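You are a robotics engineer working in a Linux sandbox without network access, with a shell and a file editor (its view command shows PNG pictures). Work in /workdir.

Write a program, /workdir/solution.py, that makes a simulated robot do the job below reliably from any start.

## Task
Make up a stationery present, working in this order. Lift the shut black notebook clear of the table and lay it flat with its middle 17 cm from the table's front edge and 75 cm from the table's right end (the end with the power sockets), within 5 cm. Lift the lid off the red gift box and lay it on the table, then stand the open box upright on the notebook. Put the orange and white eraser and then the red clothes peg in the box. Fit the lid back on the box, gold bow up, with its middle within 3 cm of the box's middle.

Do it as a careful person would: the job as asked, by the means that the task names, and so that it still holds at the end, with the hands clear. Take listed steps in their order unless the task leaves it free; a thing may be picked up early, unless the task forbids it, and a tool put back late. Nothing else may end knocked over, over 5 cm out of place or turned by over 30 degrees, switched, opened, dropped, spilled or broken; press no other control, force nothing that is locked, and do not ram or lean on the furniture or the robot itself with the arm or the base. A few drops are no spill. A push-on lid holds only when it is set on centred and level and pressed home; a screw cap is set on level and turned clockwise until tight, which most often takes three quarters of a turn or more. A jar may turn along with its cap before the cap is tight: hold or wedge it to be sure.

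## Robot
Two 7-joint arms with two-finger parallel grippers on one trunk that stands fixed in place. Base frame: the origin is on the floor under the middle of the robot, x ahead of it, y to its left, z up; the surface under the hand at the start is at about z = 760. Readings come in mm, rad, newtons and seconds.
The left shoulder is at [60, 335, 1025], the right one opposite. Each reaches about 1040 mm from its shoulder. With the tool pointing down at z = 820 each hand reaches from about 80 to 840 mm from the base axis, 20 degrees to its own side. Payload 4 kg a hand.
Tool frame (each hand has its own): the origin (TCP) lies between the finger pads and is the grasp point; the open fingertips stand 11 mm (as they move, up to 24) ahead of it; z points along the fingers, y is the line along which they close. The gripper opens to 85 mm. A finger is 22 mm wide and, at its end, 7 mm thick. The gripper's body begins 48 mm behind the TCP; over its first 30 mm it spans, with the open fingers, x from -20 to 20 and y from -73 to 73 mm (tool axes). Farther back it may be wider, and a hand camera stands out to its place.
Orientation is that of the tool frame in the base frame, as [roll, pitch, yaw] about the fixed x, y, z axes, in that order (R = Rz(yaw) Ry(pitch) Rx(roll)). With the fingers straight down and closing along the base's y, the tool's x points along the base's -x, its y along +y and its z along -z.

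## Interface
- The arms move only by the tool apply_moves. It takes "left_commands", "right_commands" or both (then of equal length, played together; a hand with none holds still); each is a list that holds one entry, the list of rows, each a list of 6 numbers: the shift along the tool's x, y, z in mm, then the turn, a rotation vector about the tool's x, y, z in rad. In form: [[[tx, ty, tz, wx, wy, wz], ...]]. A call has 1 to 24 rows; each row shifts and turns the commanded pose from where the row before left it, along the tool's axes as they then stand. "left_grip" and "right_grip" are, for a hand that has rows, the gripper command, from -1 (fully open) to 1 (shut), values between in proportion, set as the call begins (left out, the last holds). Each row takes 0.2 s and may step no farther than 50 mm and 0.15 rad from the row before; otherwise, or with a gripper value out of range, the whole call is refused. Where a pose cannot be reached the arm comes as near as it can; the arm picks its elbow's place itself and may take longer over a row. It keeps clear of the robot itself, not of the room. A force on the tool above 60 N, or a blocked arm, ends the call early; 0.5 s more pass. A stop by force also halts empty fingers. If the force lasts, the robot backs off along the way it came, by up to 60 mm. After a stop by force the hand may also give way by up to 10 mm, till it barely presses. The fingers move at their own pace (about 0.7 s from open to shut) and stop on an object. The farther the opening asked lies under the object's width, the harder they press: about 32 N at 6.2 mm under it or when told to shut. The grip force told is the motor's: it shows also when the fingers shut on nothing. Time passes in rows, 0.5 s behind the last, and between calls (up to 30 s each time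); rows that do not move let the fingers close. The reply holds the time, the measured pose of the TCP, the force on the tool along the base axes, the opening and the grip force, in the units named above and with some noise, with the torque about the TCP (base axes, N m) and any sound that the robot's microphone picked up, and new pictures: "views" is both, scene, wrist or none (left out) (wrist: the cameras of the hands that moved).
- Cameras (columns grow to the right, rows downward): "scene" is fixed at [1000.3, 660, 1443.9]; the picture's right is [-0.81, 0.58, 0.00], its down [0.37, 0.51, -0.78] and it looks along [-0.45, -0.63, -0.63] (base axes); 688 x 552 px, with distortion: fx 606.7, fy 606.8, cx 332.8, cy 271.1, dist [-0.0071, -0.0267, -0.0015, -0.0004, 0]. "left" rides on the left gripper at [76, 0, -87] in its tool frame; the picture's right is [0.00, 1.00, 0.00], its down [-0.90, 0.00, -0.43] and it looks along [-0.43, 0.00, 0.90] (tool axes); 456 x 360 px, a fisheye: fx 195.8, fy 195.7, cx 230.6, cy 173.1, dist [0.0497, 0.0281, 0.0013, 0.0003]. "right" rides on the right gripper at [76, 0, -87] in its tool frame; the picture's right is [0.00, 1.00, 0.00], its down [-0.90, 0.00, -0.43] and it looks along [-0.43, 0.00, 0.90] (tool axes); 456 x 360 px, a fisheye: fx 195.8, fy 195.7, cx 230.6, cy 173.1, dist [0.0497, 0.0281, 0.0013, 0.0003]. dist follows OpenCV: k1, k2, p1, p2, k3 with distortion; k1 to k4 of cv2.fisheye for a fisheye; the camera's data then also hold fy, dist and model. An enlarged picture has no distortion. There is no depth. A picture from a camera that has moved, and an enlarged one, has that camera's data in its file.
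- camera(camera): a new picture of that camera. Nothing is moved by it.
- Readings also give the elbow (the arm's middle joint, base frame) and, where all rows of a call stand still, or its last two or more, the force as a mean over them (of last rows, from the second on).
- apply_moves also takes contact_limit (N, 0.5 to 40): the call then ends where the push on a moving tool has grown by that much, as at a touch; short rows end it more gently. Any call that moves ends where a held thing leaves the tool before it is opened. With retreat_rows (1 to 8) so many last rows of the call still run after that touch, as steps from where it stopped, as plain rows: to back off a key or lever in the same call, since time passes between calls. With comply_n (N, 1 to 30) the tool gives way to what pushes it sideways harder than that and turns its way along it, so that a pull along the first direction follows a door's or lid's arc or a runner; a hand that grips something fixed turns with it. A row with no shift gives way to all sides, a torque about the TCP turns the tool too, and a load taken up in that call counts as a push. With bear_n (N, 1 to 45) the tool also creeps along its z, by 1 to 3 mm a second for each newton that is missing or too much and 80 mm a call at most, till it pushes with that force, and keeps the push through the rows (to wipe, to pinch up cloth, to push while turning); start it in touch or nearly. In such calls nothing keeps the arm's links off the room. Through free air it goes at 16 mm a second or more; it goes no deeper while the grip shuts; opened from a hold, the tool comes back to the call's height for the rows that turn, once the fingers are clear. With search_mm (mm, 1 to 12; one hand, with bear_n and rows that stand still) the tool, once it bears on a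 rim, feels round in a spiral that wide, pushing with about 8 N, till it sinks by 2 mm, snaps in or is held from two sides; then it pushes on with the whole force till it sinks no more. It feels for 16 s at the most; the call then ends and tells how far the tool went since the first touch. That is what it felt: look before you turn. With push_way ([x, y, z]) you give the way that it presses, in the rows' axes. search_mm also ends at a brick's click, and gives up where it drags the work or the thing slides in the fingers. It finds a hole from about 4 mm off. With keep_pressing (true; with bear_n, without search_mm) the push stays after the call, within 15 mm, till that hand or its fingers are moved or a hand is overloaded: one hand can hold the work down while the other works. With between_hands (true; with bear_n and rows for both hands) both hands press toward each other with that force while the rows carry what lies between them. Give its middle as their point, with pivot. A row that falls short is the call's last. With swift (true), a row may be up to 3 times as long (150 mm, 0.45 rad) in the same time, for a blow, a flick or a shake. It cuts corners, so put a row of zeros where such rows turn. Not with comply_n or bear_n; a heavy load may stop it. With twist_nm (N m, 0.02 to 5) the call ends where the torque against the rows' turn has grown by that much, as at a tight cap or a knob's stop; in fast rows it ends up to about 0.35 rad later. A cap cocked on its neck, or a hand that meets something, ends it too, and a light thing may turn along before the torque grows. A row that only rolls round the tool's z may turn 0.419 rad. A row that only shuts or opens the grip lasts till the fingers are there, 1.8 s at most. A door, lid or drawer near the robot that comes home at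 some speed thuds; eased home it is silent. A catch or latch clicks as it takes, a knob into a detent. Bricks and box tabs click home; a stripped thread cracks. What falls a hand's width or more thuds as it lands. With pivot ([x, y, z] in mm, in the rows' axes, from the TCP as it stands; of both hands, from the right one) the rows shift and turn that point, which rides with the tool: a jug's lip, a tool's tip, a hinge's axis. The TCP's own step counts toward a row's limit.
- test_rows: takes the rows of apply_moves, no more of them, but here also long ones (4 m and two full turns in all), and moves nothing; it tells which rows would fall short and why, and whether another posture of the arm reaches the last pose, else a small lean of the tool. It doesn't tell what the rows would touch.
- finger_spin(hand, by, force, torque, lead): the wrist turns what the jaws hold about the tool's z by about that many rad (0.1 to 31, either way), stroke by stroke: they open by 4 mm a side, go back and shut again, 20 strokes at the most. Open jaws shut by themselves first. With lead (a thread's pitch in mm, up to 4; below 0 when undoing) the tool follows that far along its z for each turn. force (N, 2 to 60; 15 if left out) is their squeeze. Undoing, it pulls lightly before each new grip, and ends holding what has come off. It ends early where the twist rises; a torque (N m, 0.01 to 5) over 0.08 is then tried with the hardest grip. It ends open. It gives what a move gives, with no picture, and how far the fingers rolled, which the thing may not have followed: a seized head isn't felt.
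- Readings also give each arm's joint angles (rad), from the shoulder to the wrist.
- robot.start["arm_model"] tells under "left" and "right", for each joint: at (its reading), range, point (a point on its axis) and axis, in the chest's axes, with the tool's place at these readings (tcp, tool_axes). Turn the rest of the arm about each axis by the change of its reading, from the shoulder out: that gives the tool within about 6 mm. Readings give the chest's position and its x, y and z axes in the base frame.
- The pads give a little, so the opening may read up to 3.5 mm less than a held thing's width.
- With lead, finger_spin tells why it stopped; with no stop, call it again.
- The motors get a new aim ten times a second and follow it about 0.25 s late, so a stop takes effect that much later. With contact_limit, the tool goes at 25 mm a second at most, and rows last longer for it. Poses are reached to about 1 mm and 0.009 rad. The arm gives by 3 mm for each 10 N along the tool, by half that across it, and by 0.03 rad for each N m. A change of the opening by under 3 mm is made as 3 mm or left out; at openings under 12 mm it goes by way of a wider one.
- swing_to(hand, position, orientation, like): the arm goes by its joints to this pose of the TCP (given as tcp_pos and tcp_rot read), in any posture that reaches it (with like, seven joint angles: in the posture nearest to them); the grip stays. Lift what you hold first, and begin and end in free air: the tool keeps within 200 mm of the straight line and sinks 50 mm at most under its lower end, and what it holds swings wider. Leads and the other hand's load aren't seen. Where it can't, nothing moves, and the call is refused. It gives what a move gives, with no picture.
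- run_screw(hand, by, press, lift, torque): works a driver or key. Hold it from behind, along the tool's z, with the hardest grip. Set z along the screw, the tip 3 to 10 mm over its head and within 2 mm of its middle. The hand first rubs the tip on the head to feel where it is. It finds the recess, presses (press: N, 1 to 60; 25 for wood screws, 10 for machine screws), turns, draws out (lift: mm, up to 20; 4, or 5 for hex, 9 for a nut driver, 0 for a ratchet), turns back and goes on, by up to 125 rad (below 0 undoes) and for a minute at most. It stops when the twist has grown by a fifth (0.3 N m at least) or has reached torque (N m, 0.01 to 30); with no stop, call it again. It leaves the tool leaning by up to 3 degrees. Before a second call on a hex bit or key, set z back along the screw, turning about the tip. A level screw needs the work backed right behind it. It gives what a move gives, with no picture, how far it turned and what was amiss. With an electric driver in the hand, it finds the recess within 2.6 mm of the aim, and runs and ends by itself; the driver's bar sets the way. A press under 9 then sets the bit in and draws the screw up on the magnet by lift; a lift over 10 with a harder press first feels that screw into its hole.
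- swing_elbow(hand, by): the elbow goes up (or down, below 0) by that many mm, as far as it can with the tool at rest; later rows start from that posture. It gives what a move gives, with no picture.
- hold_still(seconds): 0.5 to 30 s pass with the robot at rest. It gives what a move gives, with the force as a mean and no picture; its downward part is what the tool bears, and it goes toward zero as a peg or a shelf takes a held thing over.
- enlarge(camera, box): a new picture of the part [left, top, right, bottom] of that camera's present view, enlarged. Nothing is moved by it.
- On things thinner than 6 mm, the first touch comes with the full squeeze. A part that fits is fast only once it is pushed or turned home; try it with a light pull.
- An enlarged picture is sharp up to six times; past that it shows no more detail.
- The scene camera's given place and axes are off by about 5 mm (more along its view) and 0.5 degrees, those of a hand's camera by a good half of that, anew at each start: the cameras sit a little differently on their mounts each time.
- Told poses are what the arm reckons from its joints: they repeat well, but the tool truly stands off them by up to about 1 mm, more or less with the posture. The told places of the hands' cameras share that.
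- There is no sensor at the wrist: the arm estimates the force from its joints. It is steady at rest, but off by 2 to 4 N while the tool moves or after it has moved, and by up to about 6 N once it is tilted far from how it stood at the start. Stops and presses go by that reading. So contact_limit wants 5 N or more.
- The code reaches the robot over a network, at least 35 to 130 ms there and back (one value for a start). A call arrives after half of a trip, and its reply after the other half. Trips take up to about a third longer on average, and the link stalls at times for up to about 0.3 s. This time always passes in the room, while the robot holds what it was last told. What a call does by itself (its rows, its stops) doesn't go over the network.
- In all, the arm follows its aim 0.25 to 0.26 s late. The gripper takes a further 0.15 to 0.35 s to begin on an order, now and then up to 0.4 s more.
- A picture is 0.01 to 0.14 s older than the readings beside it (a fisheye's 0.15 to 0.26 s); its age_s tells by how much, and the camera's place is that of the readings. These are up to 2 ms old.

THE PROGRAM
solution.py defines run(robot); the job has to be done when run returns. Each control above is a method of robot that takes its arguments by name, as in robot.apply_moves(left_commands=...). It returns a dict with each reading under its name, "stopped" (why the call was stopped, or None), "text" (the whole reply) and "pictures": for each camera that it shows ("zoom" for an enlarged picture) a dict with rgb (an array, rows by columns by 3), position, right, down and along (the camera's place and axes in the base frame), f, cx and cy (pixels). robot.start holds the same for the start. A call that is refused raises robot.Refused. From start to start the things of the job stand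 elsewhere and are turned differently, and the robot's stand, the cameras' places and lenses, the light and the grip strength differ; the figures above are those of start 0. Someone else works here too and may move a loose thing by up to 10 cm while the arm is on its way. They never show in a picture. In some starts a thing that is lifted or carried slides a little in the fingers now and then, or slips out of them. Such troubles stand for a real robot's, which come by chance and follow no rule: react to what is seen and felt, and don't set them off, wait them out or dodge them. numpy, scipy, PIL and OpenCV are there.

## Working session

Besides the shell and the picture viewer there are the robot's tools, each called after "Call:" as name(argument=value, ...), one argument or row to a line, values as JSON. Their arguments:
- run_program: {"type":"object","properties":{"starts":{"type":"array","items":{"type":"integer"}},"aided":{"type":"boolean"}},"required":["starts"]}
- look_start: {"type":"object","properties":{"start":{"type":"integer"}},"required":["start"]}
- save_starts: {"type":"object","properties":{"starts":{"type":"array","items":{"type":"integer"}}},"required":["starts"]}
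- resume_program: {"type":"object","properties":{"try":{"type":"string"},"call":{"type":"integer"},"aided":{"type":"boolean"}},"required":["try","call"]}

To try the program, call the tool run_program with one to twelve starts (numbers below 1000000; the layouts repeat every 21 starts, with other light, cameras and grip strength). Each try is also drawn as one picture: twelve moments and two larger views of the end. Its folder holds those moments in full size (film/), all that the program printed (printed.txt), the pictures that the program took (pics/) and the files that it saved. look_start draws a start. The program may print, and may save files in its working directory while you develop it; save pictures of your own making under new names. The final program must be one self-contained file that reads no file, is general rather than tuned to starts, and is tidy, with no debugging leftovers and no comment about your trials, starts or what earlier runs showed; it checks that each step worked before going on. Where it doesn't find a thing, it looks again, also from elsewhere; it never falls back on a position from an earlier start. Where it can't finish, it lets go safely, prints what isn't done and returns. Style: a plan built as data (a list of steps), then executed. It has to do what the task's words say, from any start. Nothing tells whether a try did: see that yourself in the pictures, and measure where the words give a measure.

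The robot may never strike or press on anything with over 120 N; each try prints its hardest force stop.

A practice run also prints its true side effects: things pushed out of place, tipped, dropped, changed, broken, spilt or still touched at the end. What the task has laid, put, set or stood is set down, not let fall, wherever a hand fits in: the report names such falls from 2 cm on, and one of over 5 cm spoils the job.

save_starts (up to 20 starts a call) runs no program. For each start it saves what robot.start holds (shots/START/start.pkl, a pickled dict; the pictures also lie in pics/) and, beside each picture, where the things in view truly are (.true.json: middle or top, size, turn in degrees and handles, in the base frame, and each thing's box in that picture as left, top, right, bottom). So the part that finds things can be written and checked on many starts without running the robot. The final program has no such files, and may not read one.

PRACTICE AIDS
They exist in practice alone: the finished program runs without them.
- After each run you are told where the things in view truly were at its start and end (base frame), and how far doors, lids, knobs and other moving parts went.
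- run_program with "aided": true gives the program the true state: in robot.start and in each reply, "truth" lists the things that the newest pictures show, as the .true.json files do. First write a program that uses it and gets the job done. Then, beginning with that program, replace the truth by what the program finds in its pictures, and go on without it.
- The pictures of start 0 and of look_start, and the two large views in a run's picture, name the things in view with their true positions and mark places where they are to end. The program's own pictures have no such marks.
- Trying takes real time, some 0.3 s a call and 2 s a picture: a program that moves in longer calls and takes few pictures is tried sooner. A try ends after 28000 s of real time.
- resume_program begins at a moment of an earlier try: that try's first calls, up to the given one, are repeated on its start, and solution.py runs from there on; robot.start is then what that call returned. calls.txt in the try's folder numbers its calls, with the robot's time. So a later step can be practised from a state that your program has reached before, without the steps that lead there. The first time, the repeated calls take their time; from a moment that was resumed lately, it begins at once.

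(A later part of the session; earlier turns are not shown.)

```bash
cd /workdir; cat parts/c_find.py
```

```text
# ---------------------------------------------------------------- finding things

def redness(c):
    return (c[..., 0] - c[..., 1]) / (c[..., 0] + c[..., 1] + 0.1)


def yellowness(c):
    return (c[..., 1] - c[..., 2]) / (c[..., 1] + c[..., 2] + 0.1)


def warmth(c):
    return (c[..., 0] - c[..., 2]) / (c[..., 0] + c[..., 2] + 0.1)


def darkness(c):
    return -np.log(c.mean(axis=-1) + 0.05)


def plain(c):
    """Whether a colour is grey like the table or the inside of the box."""
    return (np.abs(redness(c)) < 0.06) & (np.abs(yellowness(c)) < 0.1) & (darkness(c) < 1.0)


def orange(c, level):
    return (redness(c) > level) & (yellowness(c) > np.maximum(0.9 * level, 0.5 * redness(c)))


def red(c, level):
    return (redness(c) > level) & (yellowness(c) < 0.5 * redness(c))


def likeness(value, low, high, slack):
    """1 between low and high, and less the farther outside."""
    return float(np.exp(-0.5 * (max(low - value, value - high, 0) / slack) ** 2))


def blurred(image, sigma):
    return cv2.GaussianBlur(image.astype(np.float32), (0, 0), sigma)


class Table:
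    """The table top, by the corner where its front edge meets its right end."""

    def __init__(self, corner):
        self.corner = corner

    def holds(self, points, margin=0.0):
        local = self.corner.inner(points)
        return (local[..., 0] > margin) & (local[..., 1] > margin)


def find_table(views):
    """The table in views along its front edge, told from the warmer colour of the floor."""
    samples = []
    for view in views:
        points, colours, seen = view.plan(TABLE_Z, 390, 3)
        rises = np.gradient(blurred(-warmth(colours), 1.2))[::-1]
        seen = cv2.erode(seen.astype(np.uint8), np.ones((7, 7))) > 0
        samples.append(np.dstack([points[..., :2], *rises])[seen])
    samples = np.vstack(samples)

    def edge(angle, chosen):
        """The strength and the offset of the best straight edge that faces this way."""
        way = heading(angle)[:2]
        offsets = chosen[:, :2] @ way
        bins = ((offsets - offsets.min()) / 3).astype(int)
        strength = np.bincount(bins, np.tanh(chosen[:, 2:] @ way / 0.04)) / np.maximum(np.bincount(bins), 40)
        return strength.max(), offsets.min() + 3 * (strength.argmax() + 0.5)

    (front_strength, front), yaw = max((edge(a, samples), a) for a in np.radians(np.arange(-10, 10.1, 0.25)))
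    depth = samples[:, :2] @ heading(yaw)[:2] - front
    strip = samples[(depth > 15) & (depth < 210) & (samples[:, 1] < min(view.origin[1] for view in views))]
    if front_strength < 0.25 or len(strip) == 0:
        return None
    end_strength, end = edge(yaw + QUARTER, strip)
    if end_strength < 0.4:
        return None
    return Table(Pose(front * heading(yaw) + end * heading(yaw + QUARTER) + TABLE_Z * UP, yaw))


@dataclass(frozen=True)
class Sighting:
    """Where a thing is: the middle of its top, with the yaw of its length; and how sure that is."""
    pose: Pose
    score: float


@dataclass(frozen=True)
class Outline:
    """A rectangle whose edge shows as a step (or as a thin line) in some quality of the colour."""
    half: tuple
    quality: callable
    contrast: float
    line: bool = False
    skirt: float = 0.0  # sides of the same colour hang down this far, and hide the edge where they are seen

    def edge_points(self, count):
        """Points along the four sides, the outward normals there, and each side's distance from the middle."""
        along = np.linspace(-0.86, 0.86, count)
        normals = np.repeat([[1.0, 0, 0], [0, 1.0, 0], [-1.0, 0, 0], [0, -1.0, 0]], count, axis=0)
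        points = (normals + np.cross(UP, normals) * np.tile(along, 4)[:, None]) * [*self.half, 0]
        return points, normals, np.abs(normals[:, :2]) @ self.half

    def find(self, view, z, table, middle, radius):
        rough = self.search(view, z, table, middle, radius)
        if rough.score > 0.3:
            yield self.fit(view, rough.pose)

    def search(self, view, z, table, middle, radius):
        """The best place and yaw for the outline at height z, within radius of middle."""
        cell = 2.5
        rim = int(np.hypot(*self.half) / cell) + 2
        grid, colours, seen = view.plan(z, radius + rim * cell, cell, middle)
        rise_y, rise_x = np.gradient(blurred(self.quality(colours), 0.8))
        points, normals, _ = self.edge_points(9)
        size = len(grid) - 2 * rim
        places = grid[rim:rim + size, rim:rim + size]
        allowed = table.holds(places) & seen[rim:rim + size, rim:rim + size]
        best = Sighting(None, 0.0)
        for yaw in np.arange(0, QUARTER if self.half[0] == self.half[1] else np.pi, 0.06):
            axes = turn(yaw * UP)
            sides = []
            for side, normal in zip(np.split(points @ axes.T, 4), normals[::9] @ axes.T):
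                step = (rise_x * normal[0] + rise_y * normal[1]) * (4 if self.line else -4) / self.contrast
                step = np.where(seen, np.clip(step, -0.3, 1), np.float32(0.25))
                inset = side - normal * (2.0 if self.line else 0.0)
                sides.append(np.mean([step[j:j + size, i:i + size]
                                      for i, j in np.round(inset[:, :2] / cell).astype(int) + rim], axis=0))
            score = np.mean(sides, axis=0) * allowed
            at = np.unravel_index(score.argmax(), score.shape)
            if score[at] > best.score:
                best = Sighting(Pose(places[at], yaw), float(score[at]))
        return best

    def fit(self, view, guess, reaches=(7.0, 4.0, 2.5), slack=(4.0, 0.03)):
        """The outline's pose near a guess, scored by the share of its visible edge that bears it out.

        slack tells how far the height (mm) and the lean (rad) are expected to differ from the guess.
        """
        points, normals, distances = self.edge_points(24)
        state = np.zeros(6)

        def posed(s):
            return Pose(guess.place + s[:3], guess.yaw + s[3], guess.lean + s[4:])

        def misses(s):
            pose = posed(s)
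            eye, ends = pose.inner(view.origin), pose.inner(found)
            hits = eye + (ends - eye) * ((eye[2] - points[:, 2]) / (eye[2] - ends[:, 2]))[:, None]
            return (hits * normals).sum(axis=1) - distances

        def residuals(s):
            miss = misses(s)[clear] / 0.5
            return np.r_[np.sign(miss) * np.sqrt(np.log1p(miss ** 2)), s[:2] / 30, s[2] / slack[0], s[4:] / slack[1]]

        for reach in reaches:
            offsets = np.arange(-reach - 2.5, reach + 2.6, 0.25)
            pose = posed(state)
            points[:, 2] = -self.skirt * (normals @ pose.inner(view.origin) > distances)
            colours, seen = view.read(pose.outer(points[:, None] + normals[:, None] * offsets[:, None]))
            profile = cv2.GaussianBlur(self.quality(colours), (13, 1), 2.0)
            inside, on, outside = profile[:, :-20], profile[:, 10:-10], profile[:, 20:]
            strength = on - (inside + outside) / 2 if self.line else inside - outside
            sharpness = strength if self.line else profile[:, 7:-13] - profile[:, 13:-7]
            peak = sharpness.argmax(axis=1)
            seen = seen.all(axis=1)
            clear = seen & (strength[np.arange(len(peak)), peak] > 0.4 * self.contrast)
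            if clear.sum() < 20:
                return Sighting(guess, 0.0)
            found = pose.outer(points + normals * offsets[peak + 10, None])
            state = least_squares(residuals, state, x_scale=[1, 1, 1, 0.01, 0.01, 0.01]).x
        return Sighting(posed(state), (clear & (np.abs(misses(state)) < 1.5)).sum() / max(seen.sum(), 52))


NOTEBOOK_OUTLINE = Outline((74.5, 52.0), darkness, 0.35)
LID_OUTLINE = Outline((64.0, 64.0), warmth, 0.35, skirt=26.0)
RIM_OUTLINE = Outline((59.8, 59.8), redness, 0.07, line=True)


def find_notebooks(view, z, table, middle, radius):
    """Dark, colourless rectangles of the notebook's size."""
    for book in NOTEBOOK_OUTLINE.find(view, z, table, middle, radius):
        cover = view.patch(book.pose, (-60, 60), (-40, 40))
        tint = np.median(np.hypot(redness(cover), yellowness(cover)))
        yield Sighting(book.pose, book.score * likeness(np.median(darkness(cover)), 0.22, np.inf, 0.1)
                       * likeness(tint, 0, 0.09, 0.03))


def as_lid(view, square):
    """A square as a red lid with a gold bow; the yaw runs along the bow, across the flat ribbon."""
    ways = [square.pose.turned(angle) for angle in (0, QUARTER)]
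    pose = max(ways, key=lambda way: sum(yellowness(view.patch(way, (-7, 7), ys)).mean() for ys in ((-62, -57), (57, 62))))
    warm = np.median(warmth(view.patch(pose, (-45, 45), (-45, 45))))
    return Sighting(pose, square.score * likeness(warm, 0.35, 1, 0.1))


def find_lids(view, z, table, middle, radius):
    return [as_lid(view, square) for square in LID_OUTLINE.find(view, z, table, middle, radius)]


def find_leaning_lids(view, level):
    """Ways in which a lid may lean on the box, near a poor sighting of a level one."""
    for angle in np.arange(8) * QUARTER / 2:
        guess = Pose([*level.place[:2], TABLE_Z + 62], level.yaw, 0.45 * heading(angle))
        square = LID_OUTLINE.fit(view, guess, (24.0, 16.0, 10.0, 7.0, 4.0, 2.5), slack=(25.0, 0.4))
        if 0.18 < np.linalg.norm(square.pose.lean) < 0.9:
            yield as_lid(view, Sighting(square.pose, 0.95 * square.score))


def find_open_boxes(view, z, table, middle, radius):
    """Thin red rims round a pale inside."""
    for rim in RIM_OUTLINE.find(view, z, table, middle, radius):
        pale = np.median(redness(view.patch(rim.pose, (-50, 50), (-50, 50))))
        yield Sighting(rim.pose, rim.score * likeness(pale, -1, 0.08, 0.05))


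def blobs(view, colour, z, table, middle, radius):
    """The blobs of a colour on the plane at z: middle and axis, length, width, and how they fill that."""
    points, colours, seen = view.plan(z, radius + 40, 1.0, middle)
    colours, seen = blurred(colours, 1.0), seen & table.holds(points, -30)
    for level in (0.07, 0.11, 0.17):
        mask = cv2.morphologyEx((colour(colours, level) & seen).astype(np.uint8), cv2.MORPH_CLOSE, np.ones((4, 4)))
        _, labels, stats, _ = cv2.connectedComponentsWithStats(mask)
        areas = stats[:, cv2.CC_STAT_AREA]
        for label in np.flatnonzero((areas > 250) & (areas < 2000)):
            members = points[labels == label]
            axis = np.linalg.eigh(np.cov(members[:, :2].T))[1][:, 1]
            frame = Pose(members.mean(axis=0), np.arctan2(axis[1], axis[0]))
            low, high = np.percentile(frame.inner(members), [0.5, 99.5], axis=0)
            length, width = (high - low)[:2] + 1
            pose = Pose(frame.outer((low + high) / 2), frame.yaw)
            if table.holds(pose.place):
                yield pose, length, width, areas[label] / (length * width)


def around(view, pose, half_length, half_width):
    """The colours in sight on an oval round a place."""
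    angles = np.linspace(0, 2 * np.pi, 48, endpoint=False)
    colours, seen = view.read(pose.outer(np.dstack([half_length * np.cos(angles), half_width * np.sin(angles), 0 * angles])))
    return colours[seen] if seen.any() else colours[0]


def find_erasers(view, z, table, middle, radius):
    """Evenly orange sleeves with a white end; the pose is the sleeve's, and its yaw points to that end."""
    def whiteness(end):
        beside = [view.patch(end, xs, ys)[..., 2].mean()
                  for xs, ys in (((25, 37), (17, 22)), ((25, 37), (-22, -17)), ((47, 52), (-6, 6)))]
        return view.patch(end, (25, 37), (-6, 6))[..., 2].mean() / (np.median(beside) + 0.01)

    for sleeve, length, width, fill in blobs(view, orange, z, table, middle, radius):
        eraser = max(sleeve, sleeve.turned(np.pi), key=whiteness)
        hue = redness(view.patch(eraser, (-15, 15), (-width / 4, width / 4)))
        ground = around(view, Pose(eraser.outer([11, 0, 0]), eraser.yaw), 46, 26)
        yield Sighting(eraser, np.prod([
            likeness(length, 38, 47, 5), likeness(width, 11, 30, 4), likeness(fill, 0.8, 2, 0.12),
            likeness(hue.mean(), 0.12, 1, 0.025), likeness(hue.std() / hue.mean(), 0, 0.28, 0.1),
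            likeness(whiteness(eraser), 1.08, np.inf, 0.2),
            likeness(warmth(view.patch(eraser, (25, 37), (-6, 6))).mean(), -0.15, 0.1, 0.08),
            likeness(plain(ground).mean(), 0.68, 1, 0.15), likeness((warmth(ground) < -0.2).mean(), 0, 0.05, 0.1)]))


def find_pegs(view, z, table, middle, radius):
    """Slim red things of a peg's length; the yaw points to the jaws, away from the forked tail."""
    for body, length, width, _ in blobs(view, red, z, table, middle, radius):
        peg = max(body, body.turned(np.pi), key=lambda end: redness(view.patch(end, (20, 32), (-1.5, 1.5))).mean())
        hue = redness(view.patch(peg, (5, 28), (-2.5, 2.5)))
        yield Sighting(peg, np.prod([
            likeness(length, 66, 79, 7), likeness(width, 8, 20, 3), likeness(hue.std() / hue.mean(), 0, 0.35, 0.12),
            likeness(plain(around(view, peg, 48, 20)).mean(), 0.68, 1, 0.15)]))


@dataclass(frozen=True)
class Thing:
    name: str
    find: callable
    hand: str                  # takes it, unless it lies far over on the other side
    height: float              # from its foot to the top that is looked for
    blocks: tuple              # the room it takes: from and to along its yaw, half width, rise above that top
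    footings: tuple = (0.0,)   # how high above the table its foot may rest
    colour: callable = None    # of a small thing, the test that tells it
    find_leaning: callable = None

    def sight(self, view, table, middle, radius):
        """The likeliest sighting within radius of middle."""
        found = [sighting for footing in self.footings
                 for sighting in self.find(view, TABLE_Z + footing + self.height, table, middle, radius)]
        best = max(found, key=lambda sighting: sighting.score, default=Sighting(None, 0.0))
        if self.find_leaning and 0.1 < best.score < 0.85:
            best = max([best, *self.find_leaning(view, best.pose)], key=lambda sighting: sighting.score)
        return best

    def footing(self, pose):
        return pose.place[2] - self.height - TABLE_Z

    def corners(self, pose, depth):
        """The corners of the thing's main block, from its top down to that depth."""
        back, front, half, rise = self.blocks[0]
        return pose.outer(list(product((back, front), (-half, half), (rise, -depth))))

    def gaps(self, pose, points):
        """How far these points are from the thing at this pose; below zero inside it."""
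        local, gaps = pose.inner(points), []
        for back, front, half, rise in self.blocks:
            beyond = np.stack([np.maximum(back - local[..., 0], local[..., 0] - front),
                               np.abs(local[..., 1]) - half, local[..., 2] - rise])
            gaps.append(np.linalg.norm(np.maximum(beyond, 0), axis=0) + np.minimum(beyond.max(axis=0), 0))
        return np.min(gaps, axis=0)


NOTEBOOK = Thing("notebook", find_notebooks, "right", 13.0, ((-75, 75, 58, 0),))
BOX = Thing("gift box", find_open_boxes, "left", 62.0, ((-61, 61, 61, 0),), (0.0, 13.0))
LID = Thing("lid", find_lids, "left", 28.0, ((-65, 65, 65, 0), (-55, 55, 16, 24)), (0.0, 36.0, 49.0),
            find_leaning=find_leaning_lids)
ERASER = Thing("eraser", find_erasers, "right", 11.0, ((-20, 42, 11, 1),), colour=orange)
PEG = Thing("clothes peg", find_pegs, "left", 7.0, ((-36, 36, 7, 2),), colour=red)
```

```bash
cd /workdir; cat parts/d_arms.py; cat build.sh inj.sh dev/inject.py ed.py
```

```text
# ---------------------------------------------------------------- the arms

UPPER_ARM, FOREARM, WRIST_TO_TCP = 421.0, 314.4, 309.5
CAMERA_PLACE = np.array([-76.0, 0.0, 87.0])  # in the axes of the hand's Pose
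TRAVEL_Z = 890.0                             # empty fingers clear all things of the job at this height


def shoulder(hand):
    return np.array([60.0, 335.0 * SIDE[hand], 1025.0])


def plain_posture(hand, pose):
    """The joint angles with the elbow up and no twist in the arm, for a hand that points about down."""
    wrist = pose.outer(WRIST_TO_TCP * UP) - shoulder(hand)
    bearing = np.arctan2(wrist[1], wrist[0])
    span = np.clip(np.linalg.norm(wrist), 200, UPPER_ARM + FOREARM - 1)
    elbow = np.pi - np.arccos((UPPER_ARM ** 2 + FOREARM ** 2 - span ** 2) / (2 * UPPER_ARM * FOREARM))
    lift = (np.arctan2(np.hypot(wrist[0], wrist[1]), wrist[2])
            - np.arccos((UPPER_ARM ** 2 + span ** 2 - FOREARM ** 2) / (2 * UPPER_ARM * span)))
    side = SIDE[hand]
    return [-side * bearing, lift, 0.0, elbow, 0.0, np.pi - lift - elbow, np.pi - side * (pose.yaw - bearing)]


def reachable(hand, *poses):
    """Whether the elbow stays a little bent and the wrist within its turn at all these poses."""
    postures = [plain_posture(hand, pose) for pose in poses]
    return all(0.47 < joints[3] < 2.42 and abs(joints[6]) < 2.8 for joints in postures)


def windings(hand, yaw, period):
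    """The yaws, whole periods away from this one, that the hand's wrist may be able to take."""
    first = (SIDE[hand] * yaw + 0.8) % period - 0.8
    return SIDE[hand] * np.arange(first, 2 * np.pi + 0.4, period)


def hand_points(pose, opening):
    """Points all over the fingers, the gripper's body and its camera."""
    cuts = finger_sections(opening).reshape(2, -1, 2, 2, 3)
    for axis, count in ((1, 6), (2, 4), (3, 4)):
        last = cuts.shape[axis] - 1
        at = np.linspace(0, last, last * count + 1)
        cuts = np.moveaxis(np.tensordot(np.maximum(1 - np.abs(at[:, None] - np.arange(last + 1)), 0), cuts, (1, axis)), 0, axis)
    body = product(np.linspace(-38, 38, 5), np.linspace(-45, 45, 5), (78, 110))
    camera = product(np.linspace(-98, -40, 5), np.linspace(-20, 20, 3), (76, 110))
    return pose.outer(np.vstack([cuts.reshape(-1, 3), list(body), list(camera)]))


def viewpoint(hand, target, yaw, distance):
    """The hand's pose that has a place in the clear part of its picture, leaning as far as reach demands."""
    home = (shoulder(hand) - target)[:2] / apart(shoulder(hand), target)
    for lean in np.arange(0, 0.75, 0.05):
        frame = Pose(target, yaw, lean * home)
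        pose = Pose(frame.outer(distance * np.array([-0.08, 0, 1]) - CAMERA_PLACE), yaw, frame.lean)
        pose = pose.at_height(max(pose.place[2], TRAVEL_Z))
        if reachable(hand, pose):
            return pose
    return None


def row_count(start, end, step):
    angle = abs(end.yaw - start.yaw) + np.linalg.norm(end.lean - start.lean)
    return max(1, int(np.ceil(max(np.linalg.norm(end.place - start.place) / step, angle / min(0.14, 0.012 * step)))))


def line(start, end, count):
    return [start.toward(end, (i + 1) / count) for i in range(count)]


class Arms:
    """Moves the hands to poses in the base frame, keeping track of the pose each was last told."""

    def __init__(self, robot):
        self.robot = robot
        self.reading = robot.start
        self.aim = {hand: Pose([0, 0, 0], side * np.pi) for hand, side in SIDE.items()}
        self.take_bearings(SIDE)
        self.mount_error = {hand: np.zeros(3) for hand in SIDE}

    def pose(self, hand):
        axes = Rotation.from_euler("xyz", self.reading[f"{hand}_tcp_rot"]).as_matrix() @ FINGERS_DOWN
        return Pose.of(self.reading[f"{hand}_tcp_pos"], axes, self.aim[hand].yaw)

    def opening(self, hand):
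        return self.reading[f"{hand}_width"]

    def force(self, hand):
        return np.array(self.reading.get(f"{hand}_mean force", self.reading[f"{hand}_ft_force"]))

    def view(self, hand):
        picture = self.robot.camera(camera=hand)["pictures"][hand]
        return View(picture, self.pose(hand), np.clip(self.opening(hand), 0, 85), self.mount_error[hand])

    def follow(self, paths, opening=None, **options):
        """Play one pose a row for each hand. Returns why the robot stopped early, if it did."""
        if opening is not None:
            options.update({f"{hand}_grip": float(np.clip(1 - 2 * opening / 85, -1, 1)) for hand in paths})
        for first in range(0, len(next(iter(paths.values()))), 24):
            parts = {hand: [self.aim[hand], *path[first:first + 24]] for hand, path in paths.items()}
            rows = {f"{hand}_commands": [[[*((b.place - a.place) @ a.tool_axes).tolist(),
                                           *Rotation.from_matrix(a.tool_axes.T @ b.tool_axes).as_rotvec().tolist()]
                                          for a, b in zip(part, part[1:])]] for hand, part in parts.items()}
            self.reading = self.robot.apply_moves(**rows, **options)
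            if self.reading["stopped"] or "out of reach" in self.reading["text"]:
                self.aim.update({hand: part[len(part) // 2] for hand, part in parts.items()})
                self.take_bearings(parts)
                return self.reading["stopped"] or "the arm fell short"
            self.aim.update({hand: part[-1] for hand, part in parts.items()})
        return None

    def take_bearings(self, hands):
        """Carry on from where these hands are, rather than from where they were sent."""
        self.aim.update({hand: self.pose(hand) for hand in hands})

    def move(self, targets, step, rest=0, **options):
        count = max(row_count(self.aim[hand], target, step) for hand, target in targets.items())
        return self.follow({hand: line(self.aim[hand], target, count) + [target] * rest
                            for hand, target in targets.items()}, **options)

    def go(self, targets, step=40.0, opening=None):
        """Go straight to these poses through free air, and make sure of being there."""
        for tolerance in (2.0, 3.0, 4.0):
            self.move(targets, step, rest=2, opening=opening)
            if self.reading["stopped"]:
                raise Trouble(self.reading["stopped"])
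            misses = [max(np.linalg.norm(self.pose(hand).place - target.place),
                          60 * np.linalg.norm(self.pose(hand).axes - target.axes)) for hand, target in targets.items()]
            if max(misses) < tolerance:
                return
            self.take_bearings(targets)
        raise Trouble("the arm cannot get there")

    def rise(self, *hands, z=TRAVEL_Z):
        low = {hand: self.aim[hand].at_height(z) for hand in hands if self.aim[hand].place[2] < z - 3}
        if low:
            self.go(low, step=20)

    def travel(self, hand, target, opening=None, step=40.0):
        """Up, across and, if the target is lower, not yet down."""
        self.rise(hand)
        self.go({hand: target.at_height(max(target.place[2], TRAVEL_Z))}, step, opening)

    def feel(self, targets, step, limit, leeway=2.0):
        """Go gently to these poses, or to a touch. Returns whether the hands came within leeway of them.

        The force is only an estimate, so a touch short of that counts when it is felt a second time.
        """
        for _ in range(2):
            if not self.move(targets, step, rest=1, contact_limit=limit):
                return True
            if all(np.linalg.norm(self.pose(hand).place - target.place) < leeway for hand, target in targets.items()):
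                return True
            if "left the tool" in (self.reading["stopped"] or ""):
                raise Trouble("what was held has slipped out")
        return False

    def lower(self, hand, z, leeway):
        return self.feel({hand: self.aim[hand].at_height(z)}, 6.0, 6.0, leeway)

    def grip(self, hand, opening):
        self.follow({hand: [self.aim[hand]] * 5}, opening)
        return self.opening(hand)

    def park(self, hand):
        """Take the hand out of the way, and its arm to the plain posture."""
        spot = Pose([340.0, 480.0 * SIDE[hand], 950.0], SIDE[hand] * QUARTER)
        if np.linalg.norm(self.aim[hand].place - spot.place) < 5:
            return
        self.rise(hand)
        self.move({hand: spot}, 45.0, opening=60)
        self.swing(hand, spot)

    def swing(self, hand, pose):
        """Go to a pose in the plain posture, if the robot finds a way."""
        with suppress(self.robot.Refused):
            self.reading = self.robot.swing_to(
                hand=hand, position=pose.place.tolist(), like=[float(angle) for angle in plain_posture(hand, pose)],
                orientation=Rotation.from_matrix(pose.tool_axes).as_euler("xyz").tolist())
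            self.aim[hand] = pose
            if self.reading["stopped"]:
                self.take_bearings([hand])
#!/bin/sh
cd /workdir; cat parts/[a-z]_*.py > solution.py; [ "$1" = final ] || cat dev/hook.py >> solution.py; python3 -m py_compile solution.py
#!/bin/sh
cd /workdir; ./build.sh; echo "CASES = $1" >> solution.py; cat dev/inject.py >> solution.py; python3 -m py_compile solution.py


# ---- development: drop what is held at a chosen place, once
import os as _os
_S = int(_os.getcwd().split('start')[-1].split('_')[0].split('/')[0]) if 'start' in _os.getcwd() else -1
_CASES = CASES
_carry = Job.carry
_state = {'step': '', 'done': False}
_att2 = attempt
def attempt(job, step):
    _state['step'] = step.name
    return _att2(job, step)
def carry(self, hand, target, step=25.0):
    case = _CASES.get(_S)
    if case and not _state['done'] and case[0] in _state['step'] and hand in self.taken:
        thing, pose, grasp = self.taken[hand]
        ref = self.known[NOTEBOOK if thing is BOX else BOX].place
        a = self.arms.aim[hand]
        if len(case) > 2:
            if apart(target.place, a.place) > 30:
                end = a.turned(case[3]); end = end.shifted(np.r_[ref[:2] + case[1:3], 0] - pose.carried(grasp, end).place * (1, 1, 0))
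                self.arms.go({hand: end}); self.arms.lower(hand, grasp.place[2] + 16, 20); self.arms.grip(hand, self.arms.opening(hand) + 10); self.arms.rise(hand)
                _state['done'] = True; _log('>> INJECT', case); self.arms.grip(hand, 0); raise Trouble('injected')
        else:
            path = line(a, target, 200); d = np.array([apart(pose.carried(grasp, p).place, ref) for p in path]) - case[1]
            if d[0] * d[-1] < 0:
                self.arms.go({hand: path[np.abs(d).argmin()]}, step); self.arms.grip(hand, 60); self.arms.rise(hand, z=950); self.arms.grip(hand, 0)
                _state['done'] = True; _log('>> INJECT', case); raise Trouble('injected')
    return _carry(self, hand, target, step)
Job.carry = carry
_leads = Job.leads
_fails = [0]
def leads(self, thing):
    yield from _leads(self, thing)
    _fails[0] += 1
    if _fails[0] > 0: raise SystemError('gave up')
Job.leads = leads
_run3 = run
def run(robot):
    try: _run3(robot)
    except SystemError as e: print(e)
def sub(path, old, new):
    s=open(path).read()
    assert s.count(old)==1, (path, s.count(old), old[:60])
    open(path,'w').write(s.replace(old,new))
def between(path, a, b, new):
    s=open(path).read();i=s.index(a);j=s.index(b,i)
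    open(path,'w').write(s[:i]+new+s[j:])
A,B,F,D,J=['parts/'+n+'.py' for n in('a_geom','b_view','c_find','d_arms','e_job')]
```

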